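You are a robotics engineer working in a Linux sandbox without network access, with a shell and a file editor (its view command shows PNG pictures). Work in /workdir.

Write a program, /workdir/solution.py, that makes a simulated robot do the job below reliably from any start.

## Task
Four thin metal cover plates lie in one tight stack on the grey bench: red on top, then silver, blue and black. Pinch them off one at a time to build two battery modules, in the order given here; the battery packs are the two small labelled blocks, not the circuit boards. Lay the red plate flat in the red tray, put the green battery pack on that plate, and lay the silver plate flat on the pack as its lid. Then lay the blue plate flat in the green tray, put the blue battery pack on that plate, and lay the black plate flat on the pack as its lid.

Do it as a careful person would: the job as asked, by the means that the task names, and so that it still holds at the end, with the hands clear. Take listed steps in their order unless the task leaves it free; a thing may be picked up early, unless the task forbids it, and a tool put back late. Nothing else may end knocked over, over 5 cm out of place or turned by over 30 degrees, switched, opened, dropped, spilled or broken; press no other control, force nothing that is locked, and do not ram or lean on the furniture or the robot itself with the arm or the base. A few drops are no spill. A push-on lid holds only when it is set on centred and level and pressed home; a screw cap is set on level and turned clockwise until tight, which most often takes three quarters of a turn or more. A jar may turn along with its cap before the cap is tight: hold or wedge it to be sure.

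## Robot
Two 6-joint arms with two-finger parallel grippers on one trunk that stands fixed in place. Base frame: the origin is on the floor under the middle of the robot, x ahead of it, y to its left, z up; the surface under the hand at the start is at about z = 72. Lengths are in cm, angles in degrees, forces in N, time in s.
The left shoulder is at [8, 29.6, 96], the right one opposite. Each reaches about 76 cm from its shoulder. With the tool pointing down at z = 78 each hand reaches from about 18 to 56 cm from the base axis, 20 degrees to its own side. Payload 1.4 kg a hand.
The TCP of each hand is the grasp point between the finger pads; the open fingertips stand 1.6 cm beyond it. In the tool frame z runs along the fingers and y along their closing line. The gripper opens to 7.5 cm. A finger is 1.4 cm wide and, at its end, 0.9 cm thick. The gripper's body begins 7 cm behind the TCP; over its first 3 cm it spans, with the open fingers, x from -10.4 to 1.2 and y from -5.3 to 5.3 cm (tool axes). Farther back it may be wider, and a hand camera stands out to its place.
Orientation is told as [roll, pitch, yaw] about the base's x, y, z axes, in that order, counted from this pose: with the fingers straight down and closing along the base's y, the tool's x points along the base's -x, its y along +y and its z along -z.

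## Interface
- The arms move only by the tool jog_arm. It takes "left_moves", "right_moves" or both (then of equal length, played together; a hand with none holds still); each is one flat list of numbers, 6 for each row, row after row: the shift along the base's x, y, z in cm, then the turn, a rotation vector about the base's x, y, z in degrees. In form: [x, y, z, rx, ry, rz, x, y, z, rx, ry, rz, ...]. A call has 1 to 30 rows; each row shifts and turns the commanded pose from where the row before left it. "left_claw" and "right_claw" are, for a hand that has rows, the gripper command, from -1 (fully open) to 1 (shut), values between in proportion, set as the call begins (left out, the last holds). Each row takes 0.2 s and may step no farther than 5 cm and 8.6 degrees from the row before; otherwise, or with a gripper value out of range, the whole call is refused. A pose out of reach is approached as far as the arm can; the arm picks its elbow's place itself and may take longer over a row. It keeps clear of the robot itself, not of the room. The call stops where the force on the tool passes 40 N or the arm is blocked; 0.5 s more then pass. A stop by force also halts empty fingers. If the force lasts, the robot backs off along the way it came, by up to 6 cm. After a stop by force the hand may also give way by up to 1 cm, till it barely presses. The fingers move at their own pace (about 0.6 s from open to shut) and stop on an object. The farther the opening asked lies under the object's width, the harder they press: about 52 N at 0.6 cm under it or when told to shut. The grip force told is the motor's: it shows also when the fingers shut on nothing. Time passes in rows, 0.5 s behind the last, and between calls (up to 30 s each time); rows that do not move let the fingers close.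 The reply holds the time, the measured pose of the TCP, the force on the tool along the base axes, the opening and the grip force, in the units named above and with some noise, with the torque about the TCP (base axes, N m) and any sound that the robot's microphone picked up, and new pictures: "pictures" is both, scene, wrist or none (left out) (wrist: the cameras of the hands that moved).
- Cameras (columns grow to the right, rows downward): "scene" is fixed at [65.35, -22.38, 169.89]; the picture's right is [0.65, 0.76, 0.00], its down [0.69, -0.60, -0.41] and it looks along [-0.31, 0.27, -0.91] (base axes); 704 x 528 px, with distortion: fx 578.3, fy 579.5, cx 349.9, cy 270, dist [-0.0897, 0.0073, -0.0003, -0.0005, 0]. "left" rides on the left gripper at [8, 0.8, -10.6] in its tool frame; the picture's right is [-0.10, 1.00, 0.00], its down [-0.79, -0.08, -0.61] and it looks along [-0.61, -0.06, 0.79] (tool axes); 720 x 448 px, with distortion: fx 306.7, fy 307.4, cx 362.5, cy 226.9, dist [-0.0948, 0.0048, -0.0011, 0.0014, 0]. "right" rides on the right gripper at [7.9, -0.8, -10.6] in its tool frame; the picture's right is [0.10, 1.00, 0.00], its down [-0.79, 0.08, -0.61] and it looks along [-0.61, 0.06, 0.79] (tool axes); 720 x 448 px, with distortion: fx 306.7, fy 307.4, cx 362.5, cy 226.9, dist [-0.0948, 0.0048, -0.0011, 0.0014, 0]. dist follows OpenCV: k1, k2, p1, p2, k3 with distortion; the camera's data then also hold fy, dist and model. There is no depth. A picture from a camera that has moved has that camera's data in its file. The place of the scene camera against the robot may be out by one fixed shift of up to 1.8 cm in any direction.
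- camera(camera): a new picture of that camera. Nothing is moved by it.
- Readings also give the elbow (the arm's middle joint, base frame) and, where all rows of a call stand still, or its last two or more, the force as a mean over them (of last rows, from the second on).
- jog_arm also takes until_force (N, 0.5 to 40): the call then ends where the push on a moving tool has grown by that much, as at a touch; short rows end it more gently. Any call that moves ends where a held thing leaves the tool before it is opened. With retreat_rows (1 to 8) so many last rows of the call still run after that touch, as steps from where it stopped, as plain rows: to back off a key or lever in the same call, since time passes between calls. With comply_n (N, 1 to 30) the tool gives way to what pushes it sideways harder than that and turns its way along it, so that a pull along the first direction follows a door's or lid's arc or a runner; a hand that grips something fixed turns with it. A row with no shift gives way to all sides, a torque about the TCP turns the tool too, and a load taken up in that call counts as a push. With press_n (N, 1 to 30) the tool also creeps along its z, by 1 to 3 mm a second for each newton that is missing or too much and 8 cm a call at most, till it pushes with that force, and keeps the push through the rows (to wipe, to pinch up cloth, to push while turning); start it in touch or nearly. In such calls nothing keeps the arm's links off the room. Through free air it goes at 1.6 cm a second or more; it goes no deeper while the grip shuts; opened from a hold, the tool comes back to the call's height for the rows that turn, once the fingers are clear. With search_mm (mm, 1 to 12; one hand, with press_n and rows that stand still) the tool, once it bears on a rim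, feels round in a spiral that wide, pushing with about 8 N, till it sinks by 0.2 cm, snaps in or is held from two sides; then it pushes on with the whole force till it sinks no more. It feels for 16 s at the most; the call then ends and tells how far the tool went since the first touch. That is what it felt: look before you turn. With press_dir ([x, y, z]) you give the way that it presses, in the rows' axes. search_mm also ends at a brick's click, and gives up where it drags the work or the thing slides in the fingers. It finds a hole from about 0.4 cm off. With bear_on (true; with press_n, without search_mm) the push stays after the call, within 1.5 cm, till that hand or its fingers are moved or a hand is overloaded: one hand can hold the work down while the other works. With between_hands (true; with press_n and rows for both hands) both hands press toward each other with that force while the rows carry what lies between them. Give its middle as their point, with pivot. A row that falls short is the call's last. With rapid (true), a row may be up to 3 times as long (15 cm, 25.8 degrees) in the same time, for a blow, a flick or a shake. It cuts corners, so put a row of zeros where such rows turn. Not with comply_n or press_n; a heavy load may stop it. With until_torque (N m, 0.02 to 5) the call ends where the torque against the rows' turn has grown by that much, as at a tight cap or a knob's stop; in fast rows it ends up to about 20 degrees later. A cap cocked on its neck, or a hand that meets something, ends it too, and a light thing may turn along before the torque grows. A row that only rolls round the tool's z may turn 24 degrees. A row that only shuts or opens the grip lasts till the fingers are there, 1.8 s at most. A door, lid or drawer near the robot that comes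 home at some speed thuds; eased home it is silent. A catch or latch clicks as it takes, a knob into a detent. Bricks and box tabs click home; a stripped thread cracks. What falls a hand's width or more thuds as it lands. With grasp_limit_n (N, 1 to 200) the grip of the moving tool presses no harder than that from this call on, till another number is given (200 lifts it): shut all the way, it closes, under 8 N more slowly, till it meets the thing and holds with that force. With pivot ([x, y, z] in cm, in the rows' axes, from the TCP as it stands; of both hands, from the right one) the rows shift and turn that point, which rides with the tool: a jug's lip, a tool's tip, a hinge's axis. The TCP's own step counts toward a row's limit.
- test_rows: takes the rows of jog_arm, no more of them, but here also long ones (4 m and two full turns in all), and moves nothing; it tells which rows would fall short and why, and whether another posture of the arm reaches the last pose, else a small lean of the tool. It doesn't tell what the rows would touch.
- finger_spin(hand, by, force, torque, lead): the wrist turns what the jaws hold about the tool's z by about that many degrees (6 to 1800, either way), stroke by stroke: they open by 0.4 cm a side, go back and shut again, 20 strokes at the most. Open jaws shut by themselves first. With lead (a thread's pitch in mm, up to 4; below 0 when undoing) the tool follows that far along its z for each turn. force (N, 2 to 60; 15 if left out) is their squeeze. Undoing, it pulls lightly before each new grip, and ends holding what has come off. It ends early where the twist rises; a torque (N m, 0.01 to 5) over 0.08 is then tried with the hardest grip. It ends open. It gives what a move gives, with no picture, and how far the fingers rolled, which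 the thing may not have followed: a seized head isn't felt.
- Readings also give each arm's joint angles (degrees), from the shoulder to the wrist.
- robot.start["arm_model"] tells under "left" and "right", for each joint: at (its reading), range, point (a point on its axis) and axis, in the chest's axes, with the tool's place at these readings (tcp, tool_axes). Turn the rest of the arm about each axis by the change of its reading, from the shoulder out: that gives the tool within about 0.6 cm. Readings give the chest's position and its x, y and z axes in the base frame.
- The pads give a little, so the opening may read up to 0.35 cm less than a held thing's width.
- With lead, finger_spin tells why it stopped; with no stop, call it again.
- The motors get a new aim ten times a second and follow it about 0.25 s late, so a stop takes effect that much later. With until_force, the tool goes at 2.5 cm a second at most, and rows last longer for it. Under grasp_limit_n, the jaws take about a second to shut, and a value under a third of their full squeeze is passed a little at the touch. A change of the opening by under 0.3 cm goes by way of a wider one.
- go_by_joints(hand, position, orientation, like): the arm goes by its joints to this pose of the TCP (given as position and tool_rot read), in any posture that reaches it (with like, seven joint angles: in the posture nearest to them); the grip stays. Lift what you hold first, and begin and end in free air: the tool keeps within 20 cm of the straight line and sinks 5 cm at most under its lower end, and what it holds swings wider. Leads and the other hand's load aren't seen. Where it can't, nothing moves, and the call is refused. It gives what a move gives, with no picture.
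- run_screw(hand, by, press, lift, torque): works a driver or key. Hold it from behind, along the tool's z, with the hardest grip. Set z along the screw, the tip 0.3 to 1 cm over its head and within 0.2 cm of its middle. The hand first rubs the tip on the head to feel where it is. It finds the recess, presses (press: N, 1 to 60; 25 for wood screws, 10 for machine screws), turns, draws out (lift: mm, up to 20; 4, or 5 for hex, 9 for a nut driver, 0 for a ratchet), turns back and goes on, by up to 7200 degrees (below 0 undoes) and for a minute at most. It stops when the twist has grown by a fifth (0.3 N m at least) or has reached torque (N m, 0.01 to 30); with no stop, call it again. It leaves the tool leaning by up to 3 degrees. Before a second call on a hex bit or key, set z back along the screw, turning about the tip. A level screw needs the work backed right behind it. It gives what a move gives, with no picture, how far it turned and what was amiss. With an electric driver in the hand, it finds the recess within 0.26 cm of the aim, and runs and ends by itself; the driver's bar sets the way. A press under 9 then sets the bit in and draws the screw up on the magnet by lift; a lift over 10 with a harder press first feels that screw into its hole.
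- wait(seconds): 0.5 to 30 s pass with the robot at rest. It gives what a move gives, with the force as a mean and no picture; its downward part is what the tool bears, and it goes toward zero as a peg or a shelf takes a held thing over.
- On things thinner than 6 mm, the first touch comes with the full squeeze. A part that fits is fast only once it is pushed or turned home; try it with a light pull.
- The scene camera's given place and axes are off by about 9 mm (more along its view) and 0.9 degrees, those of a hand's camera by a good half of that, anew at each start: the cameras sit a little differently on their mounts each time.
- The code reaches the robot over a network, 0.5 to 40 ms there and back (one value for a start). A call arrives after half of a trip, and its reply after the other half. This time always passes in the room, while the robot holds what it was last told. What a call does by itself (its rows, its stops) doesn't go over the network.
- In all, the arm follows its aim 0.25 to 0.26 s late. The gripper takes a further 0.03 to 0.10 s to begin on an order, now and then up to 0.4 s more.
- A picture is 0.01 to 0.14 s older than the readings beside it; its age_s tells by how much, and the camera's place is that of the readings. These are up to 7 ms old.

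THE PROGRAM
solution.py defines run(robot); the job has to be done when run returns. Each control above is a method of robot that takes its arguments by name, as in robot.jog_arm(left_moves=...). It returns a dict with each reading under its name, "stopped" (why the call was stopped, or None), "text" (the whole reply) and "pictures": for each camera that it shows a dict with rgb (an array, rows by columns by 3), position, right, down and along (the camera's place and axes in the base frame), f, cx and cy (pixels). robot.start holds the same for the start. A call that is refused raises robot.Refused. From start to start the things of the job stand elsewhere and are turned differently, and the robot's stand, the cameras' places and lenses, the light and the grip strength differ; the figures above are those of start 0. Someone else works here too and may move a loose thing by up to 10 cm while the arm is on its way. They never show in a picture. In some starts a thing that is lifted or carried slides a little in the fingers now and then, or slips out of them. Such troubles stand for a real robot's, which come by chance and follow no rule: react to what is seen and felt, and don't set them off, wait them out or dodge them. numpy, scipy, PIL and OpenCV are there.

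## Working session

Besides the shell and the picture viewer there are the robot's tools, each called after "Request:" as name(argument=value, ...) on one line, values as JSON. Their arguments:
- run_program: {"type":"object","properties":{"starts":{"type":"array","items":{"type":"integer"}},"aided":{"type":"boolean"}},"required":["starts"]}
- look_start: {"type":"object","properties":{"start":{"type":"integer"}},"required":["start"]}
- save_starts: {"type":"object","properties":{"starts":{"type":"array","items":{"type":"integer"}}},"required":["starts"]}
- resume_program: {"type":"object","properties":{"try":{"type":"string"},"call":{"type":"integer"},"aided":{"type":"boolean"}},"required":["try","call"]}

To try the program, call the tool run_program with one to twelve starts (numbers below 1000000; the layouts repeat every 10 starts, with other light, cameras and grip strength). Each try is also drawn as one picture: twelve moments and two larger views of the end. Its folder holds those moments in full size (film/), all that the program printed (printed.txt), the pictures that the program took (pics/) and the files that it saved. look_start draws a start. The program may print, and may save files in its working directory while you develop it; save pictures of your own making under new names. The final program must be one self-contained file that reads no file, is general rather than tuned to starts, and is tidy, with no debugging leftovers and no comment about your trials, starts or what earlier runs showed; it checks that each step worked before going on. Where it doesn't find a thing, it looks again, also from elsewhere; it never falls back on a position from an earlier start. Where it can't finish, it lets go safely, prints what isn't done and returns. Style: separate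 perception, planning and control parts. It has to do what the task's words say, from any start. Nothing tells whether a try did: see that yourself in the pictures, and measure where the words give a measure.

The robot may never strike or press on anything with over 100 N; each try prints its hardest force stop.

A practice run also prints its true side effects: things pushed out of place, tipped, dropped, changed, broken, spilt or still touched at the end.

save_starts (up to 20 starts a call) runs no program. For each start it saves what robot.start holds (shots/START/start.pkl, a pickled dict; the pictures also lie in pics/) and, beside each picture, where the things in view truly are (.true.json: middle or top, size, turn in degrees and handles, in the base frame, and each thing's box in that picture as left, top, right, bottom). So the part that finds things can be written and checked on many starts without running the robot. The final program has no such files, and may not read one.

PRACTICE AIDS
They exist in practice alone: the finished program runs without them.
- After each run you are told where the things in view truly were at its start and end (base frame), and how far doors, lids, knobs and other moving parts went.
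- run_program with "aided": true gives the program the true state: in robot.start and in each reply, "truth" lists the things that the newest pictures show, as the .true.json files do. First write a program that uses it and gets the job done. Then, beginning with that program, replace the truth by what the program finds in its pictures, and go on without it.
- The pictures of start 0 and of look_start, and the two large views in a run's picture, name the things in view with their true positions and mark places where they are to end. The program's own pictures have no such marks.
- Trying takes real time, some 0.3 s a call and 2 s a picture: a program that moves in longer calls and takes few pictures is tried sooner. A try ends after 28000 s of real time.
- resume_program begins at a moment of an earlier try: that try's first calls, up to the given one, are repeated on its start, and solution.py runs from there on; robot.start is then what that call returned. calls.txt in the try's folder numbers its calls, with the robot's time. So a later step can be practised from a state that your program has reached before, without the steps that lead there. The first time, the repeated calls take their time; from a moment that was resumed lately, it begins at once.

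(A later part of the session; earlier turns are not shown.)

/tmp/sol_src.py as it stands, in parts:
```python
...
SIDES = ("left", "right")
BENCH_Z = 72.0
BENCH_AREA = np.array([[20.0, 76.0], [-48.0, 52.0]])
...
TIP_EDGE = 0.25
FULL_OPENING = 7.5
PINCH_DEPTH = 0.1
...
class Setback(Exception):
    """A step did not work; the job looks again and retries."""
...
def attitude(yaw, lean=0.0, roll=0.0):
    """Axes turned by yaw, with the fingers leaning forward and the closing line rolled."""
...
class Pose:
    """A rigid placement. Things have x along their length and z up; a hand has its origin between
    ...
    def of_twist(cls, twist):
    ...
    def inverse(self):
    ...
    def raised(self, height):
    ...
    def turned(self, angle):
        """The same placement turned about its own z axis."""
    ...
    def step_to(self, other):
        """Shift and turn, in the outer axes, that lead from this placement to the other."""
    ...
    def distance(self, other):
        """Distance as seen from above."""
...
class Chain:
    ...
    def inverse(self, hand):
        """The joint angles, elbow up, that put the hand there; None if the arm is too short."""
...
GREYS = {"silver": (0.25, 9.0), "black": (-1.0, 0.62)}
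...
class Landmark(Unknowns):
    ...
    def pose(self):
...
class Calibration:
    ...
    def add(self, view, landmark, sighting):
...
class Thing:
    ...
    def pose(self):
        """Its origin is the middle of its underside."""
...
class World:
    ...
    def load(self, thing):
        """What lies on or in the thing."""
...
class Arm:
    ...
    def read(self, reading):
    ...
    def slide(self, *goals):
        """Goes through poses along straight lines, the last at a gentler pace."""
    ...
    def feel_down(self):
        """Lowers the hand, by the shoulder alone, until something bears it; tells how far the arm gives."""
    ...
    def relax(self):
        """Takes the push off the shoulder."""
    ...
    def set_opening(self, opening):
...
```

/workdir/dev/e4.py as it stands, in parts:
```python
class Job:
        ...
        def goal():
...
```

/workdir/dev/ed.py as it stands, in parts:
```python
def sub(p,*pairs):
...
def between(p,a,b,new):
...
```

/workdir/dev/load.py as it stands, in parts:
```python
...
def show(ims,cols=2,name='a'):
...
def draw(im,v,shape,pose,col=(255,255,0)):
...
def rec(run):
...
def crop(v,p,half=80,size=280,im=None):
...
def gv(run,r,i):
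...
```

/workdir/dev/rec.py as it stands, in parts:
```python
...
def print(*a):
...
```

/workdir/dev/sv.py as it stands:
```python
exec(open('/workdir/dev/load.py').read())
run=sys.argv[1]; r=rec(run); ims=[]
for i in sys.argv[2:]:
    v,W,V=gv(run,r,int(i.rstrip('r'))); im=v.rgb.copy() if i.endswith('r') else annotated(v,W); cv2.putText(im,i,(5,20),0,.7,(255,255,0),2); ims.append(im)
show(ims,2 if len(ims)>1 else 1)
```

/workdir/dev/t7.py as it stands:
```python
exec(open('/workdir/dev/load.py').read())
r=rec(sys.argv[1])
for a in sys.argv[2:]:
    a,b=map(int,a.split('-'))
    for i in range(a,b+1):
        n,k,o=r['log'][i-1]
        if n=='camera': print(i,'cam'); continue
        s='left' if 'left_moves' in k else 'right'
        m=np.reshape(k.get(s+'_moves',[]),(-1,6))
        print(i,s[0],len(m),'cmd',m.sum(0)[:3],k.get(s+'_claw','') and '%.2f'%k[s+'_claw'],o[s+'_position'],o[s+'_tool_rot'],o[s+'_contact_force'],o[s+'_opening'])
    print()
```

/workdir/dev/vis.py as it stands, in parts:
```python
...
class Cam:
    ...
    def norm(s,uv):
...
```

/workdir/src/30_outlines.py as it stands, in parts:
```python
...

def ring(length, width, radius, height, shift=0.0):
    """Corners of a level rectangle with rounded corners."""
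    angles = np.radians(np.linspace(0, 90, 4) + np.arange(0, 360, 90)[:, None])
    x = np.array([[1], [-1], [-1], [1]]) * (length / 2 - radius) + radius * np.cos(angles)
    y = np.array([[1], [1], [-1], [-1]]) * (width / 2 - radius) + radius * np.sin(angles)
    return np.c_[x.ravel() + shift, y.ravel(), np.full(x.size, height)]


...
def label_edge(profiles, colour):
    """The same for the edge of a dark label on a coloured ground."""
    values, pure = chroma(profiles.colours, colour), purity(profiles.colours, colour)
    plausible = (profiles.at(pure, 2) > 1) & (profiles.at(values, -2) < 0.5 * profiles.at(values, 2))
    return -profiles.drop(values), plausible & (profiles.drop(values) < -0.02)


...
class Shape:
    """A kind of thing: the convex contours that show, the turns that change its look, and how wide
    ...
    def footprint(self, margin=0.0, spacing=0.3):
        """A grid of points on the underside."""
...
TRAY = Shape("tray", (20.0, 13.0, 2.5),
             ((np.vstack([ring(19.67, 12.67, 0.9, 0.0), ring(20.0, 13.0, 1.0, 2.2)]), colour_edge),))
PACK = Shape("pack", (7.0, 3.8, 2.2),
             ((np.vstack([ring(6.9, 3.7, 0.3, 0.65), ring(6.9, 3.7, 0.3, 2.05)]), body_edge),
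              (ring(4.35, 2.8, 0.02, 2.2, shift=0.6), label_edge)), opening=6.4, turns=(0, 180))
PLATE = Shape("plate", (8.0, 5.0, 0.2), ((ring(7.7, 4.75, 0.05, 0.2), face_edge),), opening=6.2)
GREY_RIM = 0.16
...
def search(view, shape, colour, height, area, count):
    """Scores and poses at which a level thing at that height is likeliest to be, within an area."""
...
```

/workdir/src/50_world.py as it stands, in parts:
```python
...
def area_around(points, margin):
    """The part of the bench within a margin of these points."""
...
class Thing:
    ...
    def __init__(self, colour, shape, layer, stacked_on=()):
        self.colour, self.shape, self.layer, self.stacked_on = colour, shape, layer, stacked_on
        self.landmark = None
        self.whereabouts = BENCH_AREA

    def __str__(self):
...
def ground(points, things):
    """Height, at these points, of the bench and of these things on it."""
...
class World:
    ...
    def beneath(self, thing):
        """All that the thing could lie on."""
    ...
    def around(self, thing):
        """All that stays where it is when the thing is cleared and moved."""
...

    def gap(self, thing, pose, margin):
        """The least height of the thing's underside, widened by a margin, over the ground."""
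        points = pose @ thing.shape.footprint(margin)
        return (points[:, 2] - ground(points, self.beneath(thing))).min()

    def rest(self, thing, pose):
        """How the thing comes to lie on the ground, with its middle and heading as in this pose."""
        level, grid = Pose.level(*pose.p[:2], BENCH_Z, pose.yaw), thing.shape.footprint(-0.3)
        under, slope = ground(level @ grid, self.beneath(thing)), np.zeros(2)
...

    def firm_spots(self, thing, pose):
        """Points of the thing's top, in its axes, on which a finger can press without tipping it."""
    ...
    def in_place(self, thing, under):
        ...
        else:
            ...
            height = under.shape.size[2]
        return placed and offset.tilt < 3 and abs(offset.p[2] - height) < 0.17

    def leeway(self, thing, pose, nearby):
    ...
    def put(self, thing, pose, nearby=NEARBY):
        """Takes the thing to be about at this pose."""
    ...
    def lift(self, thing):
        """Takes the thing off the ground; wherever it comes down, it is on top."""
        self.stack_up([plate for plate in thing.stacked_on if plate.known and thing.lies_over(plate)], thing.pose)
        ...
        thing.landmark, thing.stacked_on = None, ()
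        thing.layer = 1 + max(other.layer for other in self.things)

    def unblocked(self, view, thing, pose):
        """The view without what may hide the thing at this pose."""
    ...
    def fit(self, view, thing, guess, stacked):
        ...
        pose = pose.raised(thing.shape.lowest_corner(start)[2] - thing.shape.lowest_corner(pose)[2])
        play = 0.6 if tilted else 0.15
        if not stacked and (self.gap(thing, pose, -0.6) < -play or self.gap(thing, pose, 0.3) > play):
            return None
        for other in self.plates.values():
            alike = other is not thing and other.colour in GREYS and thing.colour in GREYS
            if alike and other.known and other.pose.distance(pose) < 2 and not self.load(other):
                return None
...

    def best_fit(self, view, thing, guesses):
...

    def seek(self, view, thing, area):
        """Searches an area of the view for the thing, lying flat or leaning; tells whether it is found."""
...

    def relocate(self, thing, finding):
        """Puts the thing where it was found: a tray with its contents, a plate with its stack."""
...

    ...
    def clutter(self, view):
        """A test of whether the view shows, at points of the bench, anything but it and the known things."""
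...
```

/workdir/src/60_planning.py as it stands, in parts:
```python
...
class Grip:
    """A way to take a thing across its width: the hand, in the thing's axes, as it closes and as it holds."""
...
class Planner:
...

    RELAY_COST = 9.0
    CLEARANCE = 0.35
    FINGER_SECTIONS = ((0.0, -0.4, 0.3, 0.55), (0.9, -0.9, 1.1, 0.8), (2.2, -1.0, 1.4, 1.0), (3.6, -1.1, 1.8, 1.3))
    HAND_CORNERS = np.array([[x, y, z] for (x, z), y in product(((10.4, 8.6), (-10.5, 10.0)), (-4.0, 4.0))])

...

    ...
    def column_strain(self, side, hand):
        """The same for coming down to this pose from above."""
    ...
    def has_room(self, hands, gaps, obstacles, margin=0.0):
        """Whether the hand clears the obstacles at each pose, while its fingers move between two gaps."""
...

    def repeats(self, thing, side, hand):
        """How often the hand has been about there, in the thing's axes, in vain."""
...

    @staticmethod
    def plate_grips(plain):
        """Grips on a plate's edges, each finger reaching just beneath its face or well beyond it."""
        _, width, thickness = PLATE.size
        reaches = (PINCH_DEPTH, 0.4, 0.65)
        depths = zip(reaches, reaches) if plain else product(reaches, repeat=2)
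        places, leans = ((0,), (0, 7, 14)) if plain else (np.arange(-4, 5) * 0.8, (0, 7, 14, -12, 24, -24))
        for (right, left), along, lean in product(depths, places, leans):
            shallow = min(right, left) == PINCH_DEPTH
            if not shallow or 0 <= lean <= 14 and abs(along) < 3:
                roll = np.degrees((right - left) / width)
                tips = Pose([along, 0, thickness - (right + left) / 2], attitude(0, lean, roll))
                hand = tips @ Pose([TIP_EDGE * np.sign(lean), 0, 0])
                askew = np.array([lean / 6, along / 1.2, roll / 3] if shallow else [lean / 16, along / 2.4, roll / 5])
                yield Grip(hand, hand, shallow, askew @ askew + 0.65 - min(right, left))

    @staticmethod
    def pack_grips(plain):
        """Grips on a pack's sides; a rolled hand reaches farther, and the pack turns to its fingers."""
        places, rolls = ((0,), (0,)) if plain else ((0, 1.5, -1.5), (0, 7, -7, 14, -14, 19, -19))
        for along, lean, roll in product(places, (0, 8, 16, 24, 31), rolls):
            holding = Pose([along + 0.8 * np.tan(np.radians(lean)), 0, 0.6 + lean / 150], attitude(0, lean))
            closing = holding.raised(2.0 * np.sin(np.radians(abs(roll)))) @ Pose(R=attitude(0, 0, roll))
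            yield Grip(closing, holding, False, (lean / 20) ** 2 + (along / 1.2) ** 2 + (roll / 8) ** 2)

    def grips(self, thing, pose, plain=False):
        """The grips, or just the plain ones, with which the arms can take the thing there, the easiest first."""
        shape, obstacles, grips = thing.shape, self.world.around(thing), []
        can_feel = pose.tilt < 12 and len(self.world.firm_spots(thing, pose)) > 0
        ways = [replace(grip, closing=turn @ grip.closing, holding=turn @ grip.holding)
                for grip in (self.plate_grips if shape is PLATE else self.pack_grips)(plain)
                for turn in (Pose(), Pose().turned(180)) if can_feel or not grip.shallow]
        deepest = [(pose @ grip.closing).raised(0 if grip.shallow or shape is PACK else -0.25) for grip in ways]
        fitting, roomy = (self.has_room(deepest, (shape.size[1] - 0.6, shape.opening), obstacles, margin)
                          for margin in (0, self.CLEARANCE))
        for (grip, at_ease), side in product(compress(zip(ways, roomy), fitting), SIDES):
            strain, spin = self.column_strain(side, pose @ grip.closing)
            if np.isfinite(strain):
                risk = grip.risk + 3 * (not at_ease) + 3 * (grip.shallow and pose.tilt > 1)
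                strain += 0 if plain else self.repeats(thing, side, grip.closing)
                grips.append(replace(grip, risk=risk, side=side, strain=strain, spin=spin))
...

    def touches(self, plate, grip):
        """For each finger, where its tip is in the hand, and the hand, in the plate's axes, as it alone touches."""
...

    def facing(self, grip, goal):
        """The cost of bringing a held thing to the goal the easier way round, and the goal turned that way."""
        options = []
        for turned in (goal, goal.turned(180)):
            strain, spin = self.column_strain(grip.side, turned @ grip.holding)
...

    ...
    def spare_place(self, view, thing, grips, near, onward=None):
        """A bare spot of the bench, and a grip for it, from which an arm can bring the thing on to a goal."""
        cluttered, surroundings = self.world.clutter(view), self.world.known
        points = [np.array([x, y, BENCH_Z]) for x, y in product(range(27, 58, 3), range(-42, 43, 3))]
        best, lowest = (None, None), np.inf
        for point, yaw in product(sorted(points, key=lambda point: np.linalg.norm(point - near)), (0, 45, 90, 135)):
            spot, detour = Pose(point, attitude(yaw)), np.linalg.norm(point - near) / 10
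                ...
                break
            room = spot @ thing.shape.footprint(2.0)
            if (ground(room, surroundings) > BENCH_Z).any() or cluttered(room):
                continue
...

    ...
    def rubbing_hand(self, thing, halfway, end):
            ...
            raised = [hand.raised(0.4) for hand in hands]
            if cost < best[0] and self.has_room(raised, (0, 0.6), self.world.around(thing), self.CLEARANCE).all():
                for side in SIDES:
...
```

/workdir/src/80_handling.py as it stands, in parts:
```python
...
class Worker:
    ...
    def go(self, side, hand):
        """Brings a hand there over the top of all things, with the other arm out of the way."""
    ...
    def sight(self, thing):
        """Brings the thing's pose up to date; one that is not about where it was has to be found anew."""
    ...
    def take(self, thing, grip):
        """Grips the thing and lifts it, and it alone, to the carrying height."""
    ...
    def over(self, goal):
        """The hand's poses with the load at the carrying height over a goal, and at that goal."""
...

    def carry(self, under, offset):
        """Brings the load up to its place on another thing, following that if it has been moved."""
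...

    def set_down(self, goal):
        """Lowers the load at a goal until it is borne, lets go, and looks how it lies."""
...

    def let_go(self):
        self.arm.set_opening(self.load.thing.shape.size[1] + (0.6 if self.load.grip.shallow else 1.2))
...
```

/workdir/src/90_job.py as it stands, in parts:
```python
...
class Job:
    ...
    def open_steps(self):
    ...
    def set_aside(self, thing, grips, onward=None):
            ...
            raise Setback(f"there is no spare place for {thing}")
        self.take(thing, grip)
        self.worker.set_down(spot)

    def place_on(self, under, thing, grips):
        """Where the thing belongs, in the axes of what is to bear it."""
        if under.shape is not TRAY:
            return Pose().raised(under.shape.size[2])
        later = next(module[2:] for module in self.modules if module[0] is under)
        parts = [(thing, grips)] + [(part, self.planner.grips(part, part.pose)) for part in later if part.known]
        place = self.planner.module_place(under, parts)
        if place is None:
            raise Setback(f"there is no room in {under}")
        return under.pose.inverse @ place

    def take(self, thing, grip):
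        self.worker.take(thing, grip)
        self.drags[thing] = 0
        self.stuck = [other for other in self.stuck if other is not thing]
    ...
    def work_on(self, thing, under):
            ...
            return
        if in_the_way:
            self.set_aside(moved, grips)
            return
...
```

```bash
cd /workdir; grep -v '^  look\|give\|module cpu' runs/019_start48/out.txt | awk '!/track .* True vis .* sup (0\.9|1\.0)/ || /tilt [1-9]/' | awk '/FORCED DROP of the green pack at n166/{f=1} /TAKE the silver plate/{f=0} f' | grep -v 'track the .* tray True' | cut -c1-150; grep -v '^  look\|give\|module cpu' runs/019_start40/out.txt | awk '!/track .* True vis .* sup (0\.9|1\.0)/ || /tilt [1-9]/' | awk '/FORCED DROP of the blue plate/{f=1} f' | grep -v 'track the .* tray True' | cut -c1-150
```

```text
FORCED DROP of the green pack at n166 [41.2  15.02 76.05]
  let go n166 t314 [ 1.34  7.35  4.27  0.   -0.34  2.04]
 FIND the green pack n167 [31.7  50.7   5.52 24.52]
    seek the green pack True cpu 2.1 merit 0.83 vis 0.54 at [40.88 21.46 72.  ] err [-0.21 -0.34 -0.  ] yaw -1 tilt 0/0
 TAKE the green pack n172 t323 left deep risk 0.0 strain 0.0 [  0.    0.    0.6   0.    0.  180. ]
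the left hand does not settle
 TAKE the green pack n183 t346 left deep risk 0.0 strain 1.0 [  0.    0.    0.6   0.    0.  180. ]
the left hand does not settle
 TAKE the green pack n196 t370 left deep risk 1.6 strain 0.0 [  1.5  -0.    0.6   0.    0.  180. ]
  clasp True n205 t384 [-0.11  0.06 -0.84 -0.18  0.33 -0.17] 3.74 31.2
FORCED DROP of the green pack at n209 [37.18  9.75 76.  ]
  let go n209 t390 [ 1.24  0.73  4.22 -0.36  0.2  -0.05]
 FIND the green pack n210 [27.68 46.68  0.25 19.25]
    seek the green pack True cpu 2.4 merit 0.84 vis 1.00 at [41.18 11.21 72.64] err [-0.41 -0.36  0.14] yaw -0 tilt 6/3
    track the green pack True vis 1.00 sup 1.00 sur 3 err [-0.34 -0.23  0.1 ] yaw -1 tilt 5/3
 TAKE the green pack n215 t400 left deep risk 2.5 strain 0.0 [   1.39   -0.      0.9   -12.5   -10.93 -178.74]
    track the green pack True vis 0.99 sup 0.94 sur 3 err [-0.42 -0.17  0.08] yaw -1 tilt 5/3
    track the green pack True vis 0.98 sup 0.91 sur 2 err [-0.44 -0.15  0.05] yaw -1 tilt 5/3
  clasp True n223 t417 [-0.23  0.01 -0.74 -0.04  0.14 -0.19] 3.81 32.2
  let go n232 t431 [-0.24 -0.02  0.22 -0.2   0.52 -0.09]
    track the green pack True vis 1.00 sup 0.88 sur 1 err [-0.41 -0.03 -0.01] yaw -1 tilt 0/0
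  RESULT the green pack [ 0.26 -0.01 -0.    0.01 -0.04 -0.24]
FORCED DROP of the blue plate at n397 [38.3  -9.95 75.64]
  let go n397 t842 [ 10.77 -10.67   1.34  -0.31   0.46 155.03]
 FIND the blue plate n398 [ 28.8   47.8  -19.45  -0.45]
    seek the blue plate True cpu 1.5 merit 0.82 vis 1.00 at [ 40.01 -11.75  72.4 ] err [-0.6  -0.16 -0.  ] yaw -1 tilt 0/0
 TAKE the blue pack n405 t854 left deep risk 0.6 strain 0.0 [  0.23   0.     0.71   0.   -16.     0.  ]
    track the blue pack False  err [2.03 4.36 0.  ] yaw -2 tilt 0/0
    seek the blue pack True cpu 2.2 merit 0.95 vis 0.89 at [52.77 21.12 72.  ] err [-0.65  0.05 -0.  ] yaw -1 tilt 0/0
the blue pack is not where it was
 FIND the blue pack n409 [48.75 56.75 17.15 25.15]
    seek the blue pack True cpu 1.5 merit 1.00 vis 1.00 at [52.77 21.12 72.  ] err [-0.63  0.03 -0.  ] yaw -0 tilt 0/0
 TAKE the blue pack n414 t879 left deep risk 0.6 strain 0.0 [  0.23   0.     0.71   0.   -16.     0.  ]
  clasp True n421 t895 [ 0.06 -0.    0.23  0.03 -0.04  0.13] 3.72 31.8
    track the blue plate None  err [-0.59 -0.14 -0.  ] yaw -0 tilt 0/0
  let go n430 t910 [-0.39 -0.25 -0.33 -0.65  0.55  0.29]
  RESULT the blue pack [  0.39   0.2   -0.    -0.02   0.02 179.9 ]
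 TAKE the black plate n435 t915 right shallow risk 0.6 strain 0.0 [0.  0.  0.1 0.  0.  0. ]
  felt -0.45 deeper 0.00 [ 0.    0.   -0.45  0.29 -0.   -0.  ]
  pinch True n456 t954 [-0.15  0.15 -0.05  0.24  0.25 -0.03] 4.9 19.8
   STOP 459 stopped in row 9 (right hand): the held thing left the tool; the commanded pose is now the measured one
the right arm stopped: stopped in row 9 (right hand): the held thing left the tool; the commanded pose is now the measured one
  let go n459 t960 [  -1.09    1.46    2.6   -24.84    0.06 -177.77]
 FIND the black plate n460 [ 32.03  51.03 -19.76  -0.76]
    seek the black plate True cpu 1.3 merit 0.94 vis 1.00 at [ 42.63 -10.47  75.02] err [-0.69 -0.16  0.24] yaw -1 tilt 7/6
    track the black plate True vis 1.00 sup 1.00 sur 9 err [-0.64  0.02  0.06] yaw -0 tilt 6/6
    track the blue pack None  err [-0.57  0.05 -0.01] yaw -0 tilt 0/0
    track the blue plate None  err [-0.6  -0.16 -0.  ] yaw -0 tilt 0/0
  dragplan cpu 1.6 ('right', array([  1.51,  -0.91,   0.2 ,  -4.28,  -5.46, -92.81]))
DRAG the black plate n469 [ 42.55 -10.38  74.76] tilt 6 to [42.29 -8.91 74.74]
    track the black plate True vis 0.91 sup 0.77 sur 2 err [-0.68  0.04  0.06] yaw -0 tilt 6/6
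    track the black plate True vis 0.86 sup 0.74 sur 1 err [-0.69  0.04  0.05] yaw 0 tilt 6/6
 FIND the black plate n480 [ 38.29  46.29 -12.91  -4.91]
    seek the black plate True cpu 1.6 merit 0.90 vis 0.86 at [42.31 -8.88 75.08] err [-0.59 -0.03  0.28] yaw -0 tilt 9/6
    track the black plate True vis 0.96 sup 1.00 sur 5 err [-0.54 -0.07  0.12] yaw -0 tilt 8/6
    track the blue pack None  err [-0.58 -0.04 -0.01] yaw -0 tilt 0/0
    track the blue plate None  err [-0.59 -0.17 -0.  ] yaw -0 tilt 0/0
 TAKE the black plate n485 t1014 right deep risk 2.0 strain 0.0 [ 3.45  0.   -0.42  0.   -7.    0.  ]
    track the black plate True vis 1.00 sup 1.00 sur 6 err [-0.58 -0.07  0.05] yaw -0 tilt 8/6
    track the black plate True vis 0.98 sup 1.00 sur 6 err [-0.57 -0.11  0.  ] yaw -0 tilt 7/6
  clasp True n492 t1030 [-0.22 -0.03 -0.29 -0.03  0.07 -0.22] 4.89 33.6
FORCED DROP of the black plate at n496 [40.48 -5.48 75.59]
  let go n496 t1034 [  -5.68    0.21    3.76  -35.36   -1.57 -175.43]
 FIND the black plate n497 [ 30.98  49.98 -14.98   4.02]
    seek the black plate True cpu 1.4 merit 0.94 vis 1.00 at [42.73 -9.24 74.97] err [-0.69 -0.18  0.17] yaw -1 tilt 8/6
    track the black plate True vis 1.00 sup 1.00 sur 4 err [-0.62 -0.16  0.05] yaw -1 tilt 7/6
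    track the blue pack None  err [-0.6  -0.05 -0.01] yaw -0 tilt 0/0
    track the blue plate None  err [-0.59 -0.17 -0.  ] yaw -0 tilt 0/0
 TAKE the black plate n504 t1047 right deep risk 2.0 strain 0.0 [ 3.2  0.  -0.2  0.   0.   0. ]
    track the black plate True vis 1.00 sup 1.00 sur 4 err [-0.63 -0.13  0.01] yaw -0 tilt 7/6
    track the black plate True vis 1.00 sup 1.00 sur 4 err [-0.62 -0.15 -0.02] yaw -0 tilt 7/6
  clasp True n511 t1063 [-0.19 -0.09 -0.4  -0.14  0.01 -0.14] 4.87 34.8
    track the blue pack None  err [-0.6  -0.05 -0.01] yaw -0 tilt 0/0
  let go n521 t1077 [-0.2   0.05 -0.14  0.38  0.37 -0.31]
  RESULT the black plate [  0.29  -0.09  -0.    -0.06   0.01 179.55]
    track the green pack None  err [-0.71  0.15  0.  ] yaw 0 tilt 0/0
    track the red plate None  err [-0.58  0.01 -0.  ] yaw -0 tilt 0/0
    track the blue pack None  err [-0.6   0.08 -0.01] yaw -0 tilt 0/0
    track the blue plate None  err [-0.57 -0.15 -0.  ] yaw -0 tilt 0/0
end n533 t1114 cpu 275
```

```bash
cd /workdir; grep -n 'TAKE\|clasp\|felt\|give' runs/019_start48/out.txt | sed -n '/green pack/,/silver/p' | head -20 | cut -c1-150; python3 dev/t7.py 019_start48 152-163 175-183 186-195 199-206
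```

```text
99: TAKE the green pack n155 t296 left deep risk 0.0 strain 0.0 [  0.    0.    0.6   0.    0.  180. ]
104:  clasp True n162 t308 [-0.15  0.01 -0.86 -0.19  0.11 -0.03] 3.71 31.4
112: TAKE the green pack n172 t323 left deep risk 0.0 strain 0.0 [  0.    0.    0.6   0.    0.  180. ]
119: TAKE the green pack n183 t346 left deep risk 0.0 strain 1.0 [  0.    0.    0.6   0.    0.  180. ]
125: TAKE the green pack n196 t370 left deep risk 1.6 strain 0.0 [  1.5  -0.    0.6   0.    0.  180. ]
131:  clasp True n205 t384 [-0.11  0.06 -0.84 -0.18  0.33 -0.17] 3.74 31.2
140: TAKE the green pack n215 t400 left deep risk 2.5 strain 0.0 [   1.39   -0.      0.9   -12.5   -10.93 -178.74]
146:  clasp True n223 t417 [-0.23  0.01 -0.74 -0.04  0.14 -0.19] 3.81 32.2
149:    give 0.10
156: TAKE the silver plate n237 t436 right shallow risk 0.6 strain 0.0 [  0.    0.    0.1   0.    0.  180. ]
152 l 3 cmd [ 0.42 -0.28  0.81]  [36.51, 9.93, 74.52] [-0.9, 0.6, -37.2] [3.6, -2.1, -2.8] 5.62
153 l 9 cmd [-0.19  0.4   4.16]  [36.14, 10.31, 78.36] [-1.1, 1.7, -37.1] [-0.5, 0.1, -2.3] 5.62
154 l 1 cmd [0. 0. 0.] -1.00 [36.18, 10.29, 78.48] [-1.1, 1.5, -37.1] [0.8, -1.9, -2.7] 7.54
155 cam
156 l 9 cmd [-4.59 16.36  1.2 ]  [31.79, 26.27, 80.16] [-0.9, 1.8, -29.7] [3.3, -2.2, -0.6] 7.54
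157 l 1 cmd [0. 0. 0.] -0.71 [31.77, 26.28, 80.19] [-0.9, 1.5, -29.7] [3.4, -1.7, -1.2] 6.38
158 cam
159 l 7 cmd [-0.7  -0.07 -3.37]  [31.43, 26.25, 77.18] [-1.0, 2.1, -28.2] [-0.7, -0.6, 0.4] 6.38
160 cam
161 l 10 cmd [ 0.24 -0.05 -2.98]  [31.47, 26.28, 73.93] [-1.1, 1.9, -27.8] [-0.6, -0.7, -1.9] 6.38
162 l 1 cmd [0. 0. 0.] 0.12 [31.48, 26.28, 73.92] [-1.1, 1.9, -27.8] [0.2, -0.8, -0.4] 3.71
163 l 3 cmd [ 0.55 -0.11  0.62]  [31.71, 26.25, 74.15] [-0.9, 1.4, -27.8] [4.2, -1.7, -5.0] 3.71

175 cam
176 l 7 cmd [-0.4   0.17 -3.58]  [41.09, 22.04, 77.22] [-0.9, 1.6, -32.2] [-0.4, 0.2, 1.1] 6.4
177 cam
178 l 10 cmd [ 0.25 -0.03 -2.86]  [41.2, 21.98, 74.79] [-0.9, 1.4, -32.2] [-3.0, 0.2, 5.1] 6.4
179 l 10 cmd [-0.04 -0.04 -0.23]  [41.12, 21.94, 74.78] [-1.0, 1.7, -32.3] [1.9, -0.2, 3.9] 6.4
180 l 10 cmd [-0.   -0.01 -0.11]  [41.07, 21.96, 74.74] [-1.2, 2.0, -32.0] [-0.4, 1.0, 6.8] 6.4
181 l 10 cmd [ 0.   -0.01 -0.07]  [41.09, 21.96, 74.73] [-1.3, 1.6, -32.0] [2.2, 0.0, 6.0] 6.4
182 l 10 cmd [ 0.   -0.01 -0.05]  [41.08, 21.93, 74.71] [-1.6, 1.7, -31.9] [-1.2, 0.7, 7.2] 6.4
183 l 1 cmd [0. 0. 0.] -1.00 [41.05, 21.96, 74.82] [-1.7, 1.9, -31.9] [-2.0, 0.9, 0.1] 7.47

186 l 4 cmd [-0.1  -0.15  0.44]  [41.07, 22.04, 79.96] [-1.2, 1.9, -32.2] [0.9, -0.7, -2.6] 7.47
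187 l 1 cmd [0. 0. 0.] -0.71 [41.11, 22.05, 80.01] [-1.2, 1.7, -32.2] [3.3, 0.0, -2.7] 6.4
188 cam
189 l 7 cmd [-0.58  0.14 -3.85]  [41.06, 22.02, 77.21] [-1.2, 1.9, -32.2] [-0.1, 0.1, 1.0] 6.4
190 cam
191 l 10 cmd [ 0.25 -0.02 -2.85]  [41.0, 22.06, 74.81] [-1.3, 2.0, -32.2] [-1.2, 0.7, 3.7] 6.4
192 l 10 cmd [ 0.03 -0.07 -0.24]  [41.11, 21.93, 74.79] [-1.2, 1.7, -32.3] [1.9, -0.5, 5.0] 6.4
193 l 10 cmd [-0.01 -0.01 -0.11]  [41.01, 21.91, 74.76] [-1.1, 1.9, -32.4] [-2.5, 1.1, 5.8] 6.4
194 l 10 cmd [ 0.01 -0.01 -0.07]  [41.02, 21.9, 74.73] [-1.3, 1.8, -32.3] [-2.9, 1.5, 6.2] 6.4
195 l 10 cmd [ 0.   -0.   -0.05]  [41.0, 21.87, 74.72] [-1.5, 1.8, -32.0] [-4.9, 2.1, 6.6] 6.4

199 l 4 cmd [-1.38  0.97  0.16]  [39.7, 22.77, 79.98] [-1.3, 2.1, -32.2] [4.0, -1.7, -0.3] 7.51
200 l 1 cmd [0. 0. 0.] -0.71 [39.71, 22.78, 80.03] [-1.3, 1.9, -32.2] [3.5, -1.4, -2.1] 6.43
201 cam
202 l 7 cmd [-0.44 -0.08 -3.56]  [39.75, 22.68, 77.29] [-1.2, 1.8, -32.3] [0.0, 0.1, 1.7] 6.43
203 cam
204 l 10 cmd [ 0.25 -0.04 -2.87]  [39.72, 22.74, 73.97] [-1.4, 2.2, -32.3] [-2.3, 0.2, 1.4] 6.43
205 l 1 cmd [0. 0. 0.] 0.12 [39.74, 22.76, 73.96] [-1.3, 2.2, -32.3] [-3.1, 0.9, 0.3] 3.74
206 l 3 cmd [ 0.5  -0.13  0.78]  [39.81, 22.75, 74.01] [-1.2, 1.8, -32.3] [0.4, -0.3, -2.4] 3.74
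```

```bash
cd /workdir; grep 'look v' runs/019_start48/out.txt | awk '$4=="n175"||$4=="n177"||$4=="n203"||$4=="n160"{print $2}' | tr -d v | xargs python3 dev/sv.py 019_start48; grep -n 'give\|felt' runs/019_start48/out.txt | head -20; sed -n 60,98p runs/019_start48/out.txt | cut -c1-140
```

```text
24:    give 0.04
25:    give 0.04
26:    give 0.04
29:  felt -0.42 deeper 0.00 [ 0.    0.   -0.42  0.3  -0.   -0.  ]
51:    give 0.06
52:    give 0.03
55:  felt -0.38 deeper 0.00 [-0.    0.   -0.38  0.14  0.    0.  ]
85:    give 0.04
86:    give 0.04
87:    give 0.04
90:  felt -0.69 deeper 0.00 [ 0.    0.   -0.69  0.24  0.   -0.  ]
94:    give 0.06
149:    give 0.10
161:    give 0.07
162:    give 0.07
165:  felt -0.37 deeper 0.00 [ 0.   -0.   -0.37 -0.33  0.    0.  ]
170:    give 0.06
181:    give 0.07
182:    give 0.08
185:  felt -0.36 deeper 0.00 [ 0.   -0.   -0.36  0.12 -0.    0.  ]
 FIND the red plate n98 [28.6  47.6  -1.41 17.59]
    track the green tray True vis 0.75 sup 0.79 sur 3 err [-0.4  -0.15  0.05] yaw -0 tilt 0/0
  look v21 left n102 t211 cpu 0.5
    seek the red plate True cpu 1.8 merit 0.94 vis 1.00 at [40.32  6.98 73.62] err [-0.46 -0.16  0.02] yaw -1 tilt 18/16
  look v22 left n104 t215 cpu 0.3
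    track the red plate True vis 1.00 sup 1.00 sur 1 err [-0.47 -0.22 -0.02] yaw -1 tilt 18/16
  look v23 scene n106 t221 cpu 0.2
  dragplan cpu 1.1 ('left', array([   0.72,   -1.2 ,    0.2 ,    6.88,  -22.39, -145.66]))
DRAG the red plate n106 [40.23  6.95 73.59] tilt 18 to [40.49  8.43 73.45]
  look v24 left n109 t228 cpu 0.6
    track the red plate False  err [ 3.58 -4.1   1.19] yaw -4 tilt 18/0
    seek the red plate True cpu 2.5 merit 0.95 vis 0.85 at [36.24 10.86 72.4 ] err [-0.46 -0.24 -0.  ] yaw -0 tilt 0/0
the red plate is not where it was
 FIND the red plate n109 [32.24 40.24  6.86 14.86]
  look v25 left n112 t234 cpu 0.7
    seek the red plate True cpu 1.3 merit 0.99 vis 0.98 at [36.35 10.9  72.4 ] err [-0.36 -0.18 -0.  ] yaw -0 tilt 0/0
  look v26 left n114 t238 cpu 0.6
    track the red plate True vis 0.95 sup 1.00 sur 3 err [-0.35 -0.1  -0.01] yaw -0 tilt 0/0
  module cpu 1.7 [  0.   -0.    0.4  -0.    0.  135. ]
 TAKE the red plate n114 t238 left shallow risk 0.6 strain 0.0 [  0.    0.    0.1   0.    0.  180. ]
  look v27 left n117 t246 cpu 0.7
    track the red plate True vis 0.96 sup 1.00 sur 3 err [-0.31 -0.   -0.01] yaw -0 tilt 0/0
    track the green tray True vis 0.33 sup 0.78 sur 0 err [-0.47 -0.12  0.05] yaw -0 tilt 0/0
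  look v28 left n119 t248 cpu 0.7
    track the red plate True vis 0.95 sup 1.00 sur 3 err [-0.3   0.   -0.02] yaw 0 tilt 0/0
    give 0.04
    give 0.04
    give 0.04
  look v29 left n137 t271 cpu 0.4
    track the red plate True vis 0.84 sup 1.00 sur 2 err [-0.27 -0.01 -0.02] yaw -1 tilt 0/0
  felt -0.69 deeper 0.00 [ 0.    0.   -0.69  0.24  0.   -0.  ]
  pinch True n139 t275 [-0.16  0.14 -0.06  0.16  0.15 -0.15] 4.9 14.2
    track the green tray True vis 0.45 sup 0.78 sur 3 err [-0.43 -0.11  0.06] yaw -0 tilt 0/0
  look v30 left n145 t283 cpu 0.7
    give 0.06
  let go n150 t291 [ 0.03  0.11 -0.11 -0.04  0.18  0.09]
  look v31 left n155 t296 cpu 0.4
    track the red plate True vis 1.00 sup 1.00 sur 1 err [-0.32 -0.16 -0.  ] yaw -0 tilt 0/0
  RESULT the red plate [-0.   -0.17 -0.03 -0.02  0.    0.01]
```

View /workdir/pics/a.png

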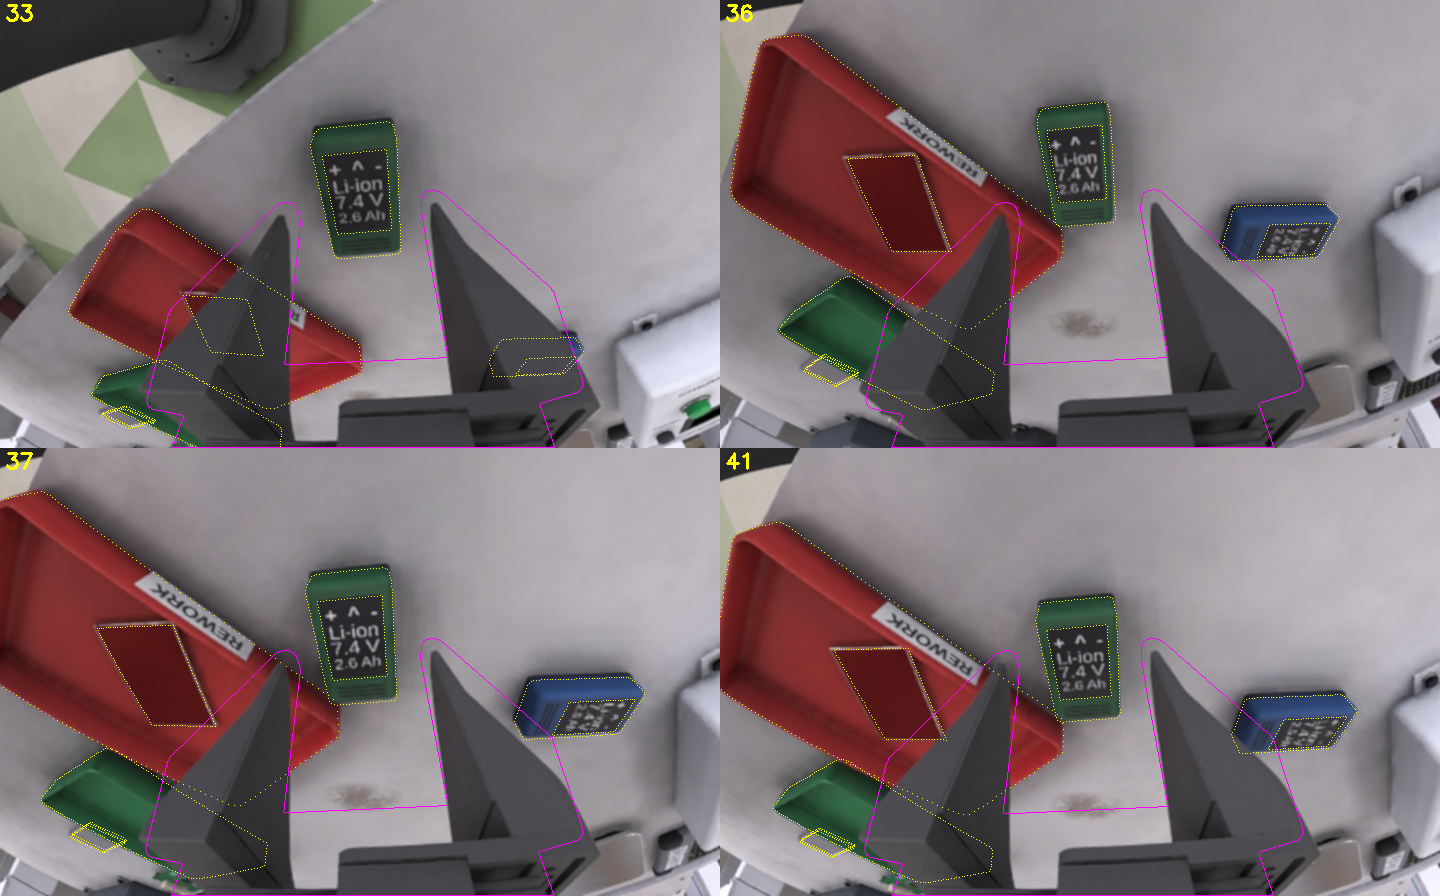

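```bash
cd /workdir; python3 - <<'E'
exec(open('/workdir/dev/load.py').read())
r=rec('019_start48')
for i,n in ((37,178),(39,191),(41,204)):
    v,W,V=gv('019_start48',r,i); p=W.packs['green']; T=W.trays['red']
    print(i,V['n'],p.pose.twist,T.pose.twist,[(t['name'][:8],t['centre'],t['yaw']) for t in V['truth'] if 'red' in t['name'] or ('pack' in t['name'] and t['centre'][0]<48)])
    hand=Pose.of_twist(V['hand'])
    hand=p.pose@Pose([0 if i<41 else 1.5,0,.6],attitude(180))
    for sgn in (-1,1):
        pts=np.array([[x,sgn*(3.2+t),0] for x in (-1,0,1.2) for t in (0,0.9)])
        print(sgn,(np.abs((T.pose.inverse@hand@pts)[:,:2])-[10,6.5]).max(1))
E
```

```text
37 177 [ 40.8   21.45  72.     0.1    0.   148.4 ] [35.85  9.62 72.03 -0.04 -0.03  8.45] [('red rewo', [36.3, 10.0, 73.2], -171.0), ('battery ', [41.1, 21.8, 73.1], 59.0)]
-1 [2.66 1.98 2.02 1.33 1.25 0.56]
1 [7.56 8.25 6.92 7.61 6.15 6.84]
39 190 [ 40.79  21.48  71.99   0.18  -0.02 148.4 ] [35.86  9.62 72.03 -0.05 -0.07  8.43] [('red rewo', [36.2, 9.8, 73.2], -171.0), ('battery ', [41.1, 21.8, 73.1], 59.0)]
-1 [2.7  2.01 2.06 1.37 1.28 0.6 ]
1 [7.6  8.29 6.96 7.65 6.19 6.87]
41 203 [ 40.8   21.5   71.99   0.25  -0.05 148.38] [35.87  9.62 72.04 -0.07 -0.11  8.4 ] [('red rewo', [36.2, 9.7, 73.2], -172.0), ('battery ', [41.1, 21.8, 73.1], 59.0)]
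-1 [3.7  3.01 3.05 2.36 2.28 1.59]
1 [8.6  9.29 7.95 8.64 7.18 7.87]
```

```bash
cd /workdir; rm -rf bak/src_d; cp -r src bak/src_d; python3 - <<'E'
import sys; sys.path.insert(0,'dev')
from ed import *
sub('30_outlines.py','''def ring(length, width, radius, height, shift=0.0):''','''def ring(length, width, radius, height, middle=(0.0, 0.0)):''',
'np.c_[x.ravel() + shift, y.ravel(), np.full(x.size, height)]','np.c_[x.ravel() + middle[0], y.ravel() + middle[1], np.full(x.size, height)]',
'''(ring(4.35, 2.8, 0.02, 2.2, shift=0.6), label_edge)), opening=6.4, turns=(0, 180))
''','''(ring(4.35, 2.8, 0.02, 2.2, (0.6, 0)), label_edge)), opening=6.4, turns=(0, 180))
PACK_ON_SIDE = Shape("pack", (7.0, 2.2, 3.8),
                     ((ring(6.7, 1.5, 0.2, 3.75, (0, 0.27)), body_edge),
                      (ring(6.0, 0.4, 0.02, 3.8, (0, -0.68)), label_edge)), opening=4.4, turns=(0, 180))
''','"""The same for the edge of a dark label on a coloured ground."""','"""The same for the edge of a dark label or seam on a coloured ground."""')
sub('50_world.py','''        self.landmark = None
        self.whereabouts = BENCH_AREA
''','''        self.shapes, self.landmark, self.whereabouts = [shape], None, BENCH_AREA
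''',
'''        return placed and offset.tilt < 3 and abs(offset.p[2] - height) < 0.17
''','''        return placed and offset.tilt < 3 and abs(offset.p[2] - height) < 0.17 and thing.shape is not PACK_ON_SIDE
''',
'''        """Takes the thing off the ground; wherever it comes down, it is on top."""''','''        """Takes the thing off the ground; wherever it comes down, it is on top, and a pack may tumble."""''',
'''        thing.layer = 1 + max(other.layer for other in self.things)
''','''        thing.layer = 1 + max(other.layer for other in self.things)
        thing.shapes = [PACK, PACK_ON_SIDE] if thing.shape is PACK else thing.shapes
''',
'''        play = 0.6 if tilted else 0.15
        if not stacked and (self.gap(thing, pose, -0.6) < -play or self.gap(thing, pose, 0.3) > play):
''','''        if not stacked and not self.is_borne(thing, pose, play=0.6 if tilted else 0.15):
''')
between('50_world.py','    def gap(self','    def rest(self','''    def is_borne(self, thing, pose, play):
        """Whether the thing, at this pose, keeps out of the ground and has something under its upper half."""
        inner, outer = (pose @ thing.shape.footprint(margin) for margin in (-0.6, 0.3))
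        upper = outer[outer[:, 2] > pose.p[2] - 0.05]
        gaps = [(points[:, 2] - ground(points, self.beneath(thing))).min() for points in (inner, upper)]
        return gaps[0] > -play and gaps[1] < play

''')
between('50_world.py','    def seek(self','    def relocate(self','''    def likeliest(self, view, thing, area):
        """The best finding, within an area of the view, of the thing lying flat or leaning."""
        levels = BENCH_Z + np.array([0.0] if thing.shape is TRAY else [0.3, 1.4, 2.6])
        scored = [found for level in levels for found in search(view, thing.shape, thing.colour, level, area, 3)]
        guesses = [pose for _, pose in sorted(scored, key=lambda found: -found[0])]
        best = self.best_fit(view, thing, guesses)
        if thing.shape is TRAY or best and best.merit > 0.8 and best.pose.tilt < 3:
            return best
        return self.best_fit(view, thing, guesses + [guess @ nudge for guess in guesses[:3] for nudge in self.NUDGES])

    def seek(self, view, thing, area):
        """Searches an area of the view for the thing, any way up that it may be; tells whether it is found."""
        supposed = copy(thing)
        for supposed.shape in thing.shapes:
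            best = self.likeliest(view, supposed, area)
            if best and best.merit > 0.62:
                thing.shape = supposed.shape
                self.relocate(thing, best)
                self.calibration.add(view, thing.landmark, best.sighting)
                return True
        return False

''')
sub('50_world.py','''            alike = other is not thing and other.colour in GREYS and thing.colour in GREYS
''','''            alike = {other.colour, thing.colour} == set(GREYS)
''','''        supposed = copy(thing)
        for supposed.shape in thing.shapes:
            best = self.likeliest(view, supposed, area)
            if best and best.merit > 0.62:
                thing.shape = supposed.shape
''','''        for shape in thing.shapes:
            supposed = copy(thing)
            supposed.shape = shape
            best = self.likeliest(view, supposed, area)
            if best and best.merit > 0.62:
                thing.shape = shape
''')
between('60_planning.py','    @staticmethod\n    def plate_grips','    def touches(','''    @staticmethod
    def plate_grips(shape, plain):
        """Grips on a plate's edges, each finger reaching just beneath its face or well beyond it."""
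        _, width, thickness = shape.size
        reaches = (PINCH_DEPTH, 0.4, 0.65)
        depths = zip(reaches, reaches) if plain else product(reaches, repeat=2)
        places, leans = ((0,), (0, 7, 14)) if plain else (np.arange(-4, 5) * 0.8, (0, 7, 14, -12, 24, -24))
        for (right, left), along, lean in product(depths, places, leans):
            shallow = min(right, left) == PINCH_DEPTH
            if not shallow or 0 <= lean <= 14 and abs(along) < 3:
                roll = np.degrees((right - left) / width)
                tips = Pose([along, 0, thickness - (right + left) / 2], attitude(0, lean, roll))
                hand = tips @ Pose([TIP_EDGE * np.sign(lean), 0, 0])
                askew = np.array([lean / 6, along / 1.2, roll / 3] if shallow else [lean / 16, along / 2.4, roll / 5])
                yield Grip(hand, hand, shallow, askew @ askew + 0.65 - min(right, left))

    @staticmethod
    def pack_grips(shape, plain):
        """Grips on a pack's sides; a rolled hand reaches farther, and the pack turns to its fingers."""
        places, rolls = ((0,), (0,)) if plain else ((0, 1.5, -1.5), (0, 7, -7, 14, -14, 19, -19))
        for depth, along, lean, roll in product((1.6, 1.1), places, (0, 8, 16, 24, 31), rolls):
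            tips = [along + 0.8 * np.tan(np.radians(lean)), 0, shape.size[2] - depth + lean / 150]
            holding = Pose(tips, attitude(0, lean))
            closing = holding.raised(2.0 * np.sin(np.radians(abs(roll)))) @ Pose(R=attitude(0, 0, roll))
            askew = np.array([lean / 20, along / 1.2, roll / 8, (1.6 - depth) / 0.4])
            if depth > 1.5 or abs(roll) < 10:
                yield Grip(closing, holding, False, askew @ askew)

    def grips(self, thing, pose, plain=False):
        """The grips, or just the plain ones, with which the arms can take the thing there, the easiest first."""
        shape, obstacles, grips = thing.shape, self.world.around(thing), []
        can_feel = pose.tilt < 12 and len(self.world.firm_spots(thing, pose)) > 0
        ways = [replace(grip, closing=turn @ grip.closing, holding=turn @ grip.holding)
                for grip in (self.plate_grips if shape is PLATE else self.pack_grips)(shape, plain)
                for turn in (Pose(), Pose().turned(180)) if can_feel or not grip.shallow]
        deepest = [(pose @ grip.closing).raised(-0.25 if shape is PLATE and not grip.shallow else 0) for grip in ways]
        fitting, *roomy = (self.has_room(deepest, (shape.size[1] - 0.6, shape.opening), obstacles, margin)
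                           for margin in self.CLEARANCES)
        tightness = 1.6 * np.logical_not(roomy).sum(0)
        for (grip, tight), side in product(compress(zip(ways, tightness), fitting), SIDES):
            strain, spin = self.column_strain(side, pose @ grip.closing)
            if np.isfinite(strain):
                risk = grip.risk + tight + 3 * (grip.shallow and pose.tilt > 1)
                strain += 0 if plain else self.repeats(thing, side, grip.closing) * (1 if grip.shallow else 2)
                grips.append(replace(grip, risk=risk, side=side, strain=strain, spin=spin))
        return sorted(grips, key=lambda grip: grip.cost)

''')
sub('60_planning.py','    CLEARANCE = 0.35\n','    CLEARANCES = (0.0, 0.35, 0.8)\n    TIPPING = Pose([0, 0, 0.8], attitude(0, 0, 45))\n',
'self.world.around(thing), self.CLEARANCE).all()','self.world.around(thing), 0.5).all()',
'for turned in (goal, goal.turned(180)):','for turned in (goal, Pose(goal.p, attitude(180) @ goal.R)):',
'''        """A bare spot of the bench, and a grip for it, from which an arm can bring the thing on to a goal."""
        cluttered, surroundings = self.world.clutter(view), self.world.known
''','''        """A bare spot of the bench, and a grip for it, from which an arm can bring the thing on to a goal.
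        A pack on its side is to be set down there beyond its tipping point."""
        cluttered, surroundings = self.world.clutter(view), self.world.known
        margin, posture = (5.0, self.TIPPING) if thing.shape is PACK_ON_SIDE else (2.0, Pose())
''','''            room = spot @ thing.shape.footprint(2.0)
''','''            room, spot = spot @ thing.shape.footprint(margin), spot @ posture
''')
between('80_handling.py','    def set_down(','    def let_go(','''    def lower(self, goal):
        """Lowers the load at a goal until it is borne."""
        arm = self.arm
        above, hand = self.over(goal)
        if above.distance(arm.hand) > 9 or np.linalg.norm(arm.hand.step_to(above)[3:]) > 20:
            self.go(arm.side, above)
        arm.slide(above, hand.raised(1.0))
        arm.slide(hand.raised(0.1))
        arm.feel_down()
        arm.relax()

    def set_down(self, goal):
        """Lays the load at a goal, lets go, and looks how it lies."""
        arm, thing = self.arm, self.load.thing
        self.lower(goal)
        self.world.put(thing, self.world.rest(thing, arm.hand @ self.load.grip.holding.inverse))
        self.let_go()
        arm.lift(4.5)
        arm.set_opening(FULL_OPENING)
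        self.sight(thing)

    def tip_over(self, goal):
        """Sets the load on one edge and draws the fingers off along its faces, so that it settles flat."""
        self.lower(goal)
        self.load.thing.whereabouts = area_around(self.arm.hand.p, 4.5)
        self.let_go()
        self.arm.slide(self.arm.hand @ Pose().raised(3.5))

''')
sub('80_handling.py','''    def carry(self, under, offset):''','''    def preview(self, under, offset, grip):
        """Looks at what is to bear a thing, from where the hand will hide it as it brings that."""
        self.go(grip.side, (self.planner.facing(grip, under.pose @ offset)[1] @ grip.holding).raised(4.5))
        self.arm.set_opening(FULL_OPENING)
        self.sight(under)

    def carry(self, under, offset):''')
sub('90_job.py','''        self.take(thing, grip)
        self.worker.set_down(spot)
''','''        self.take(thing, grip)
        if thing.shape is PACK_ON_SIDE:
            self.worker.tip_over(spot)
        else:
            self.worker.set_down(spot)
''','''        if in_the_way:
''','''        if in_the_way or moved.shape is PACK_ON_SIDE:
''','''        self.take(thing, grip)
        self.worker.carry(under, offset)
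        if self.open_steps()[0] != (thing, under):
            raise Setback(f"{under} has been disturbed")
        self.worker.set_down(under.pose @ offset)
''','''        if under.shape is not TRAY:
            self.worker.preview(under, offset, grip)
            self.check_next(thing, under)
        self.take(thing, grip)
        self.worker.carry(under, offset)
        self.check_next(thing, under)
        self.worker.set_down(under.pose @ offset)

    def check_next(self, thing, under):
        if self.open_steps()[0] != (thing, under):
            raise Setback(f"{under} is not in its place")
''')
E
grep -n 'self.gap\|CLEARANCE\b\|shift=' src/*.py dev/cov.py
cat > dev/r2.py <<'E'
exec(open('/workdir/dev/load.py').read())
import time
run=sys.argv[1]; r=rec(run); name=sys.argv[2]; c=np.array(eval(os.environ['AT'])); ims=[]
for i in map(int,sys.argv[3:]):
    v,W,V=gv(run,r,i); t=[x for x in W.things if str(x)==name][0]
    t.layer=20; t.stacked_on=(); t.shape=PACK_ON_SIDE; t0=time.time()
    b=W.likeliest(v,t,area_around(c,9.5))
    if b is None: print(i,None); continue
    print(i,'merit %.2f vis %.2f'%(b.merit,b.sighting.visible),b.pose.twist,'%.1fs'%(time.time()-t0))
    im=v.rgb.copy(); draw(im,v,t.shape,b.sighting.pose); ims.append(crop(v,b.pose@[0,0,3],60,360,im))
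show(ims,4)
E
AT='[37.7,11.5,73]' python3 dev/r2.py 019_start41 'the green pack' 51 52 53 54 55 56 57 58 59 60
```

```text
51 merit 0.78 vis 0.95 [37.2  12.87 72.    0.    0.    3.45] 7.7s
52 merit 0.73 vis 0.61 [37.53 12.9  72.    0.    0.    3.74] 7.5s
53 merit 0.94 vis 0.93 [37.29 12.63 72.    0.    0.    3.05] 1.6s
54 merit 0.56 vis 0.60 [38.77 12.88 72.    0.    0.    3.13] 7.1s
55 merit 0.94 vis 0.95 [37.26 12.81 72.    0.    0.    3.22] 1.1s
56 None
57 merit 0.92 vis 0.98 [37.18 12.62 72.    0.    0.    3.04] 1.5s
58 merit 0.81 vis 0.96 [37.41 12.79 72.    0.    0.    3.36] 1.2s
59 merit 0.74 vis 1.00 [37.38 12.82 72.    0.    0.    3.79] 7.1s
60 merit 0.21 vis 0.97 [ 40.49  10.56  73.79 -20.2   22.65  85.19] 6.2s
```

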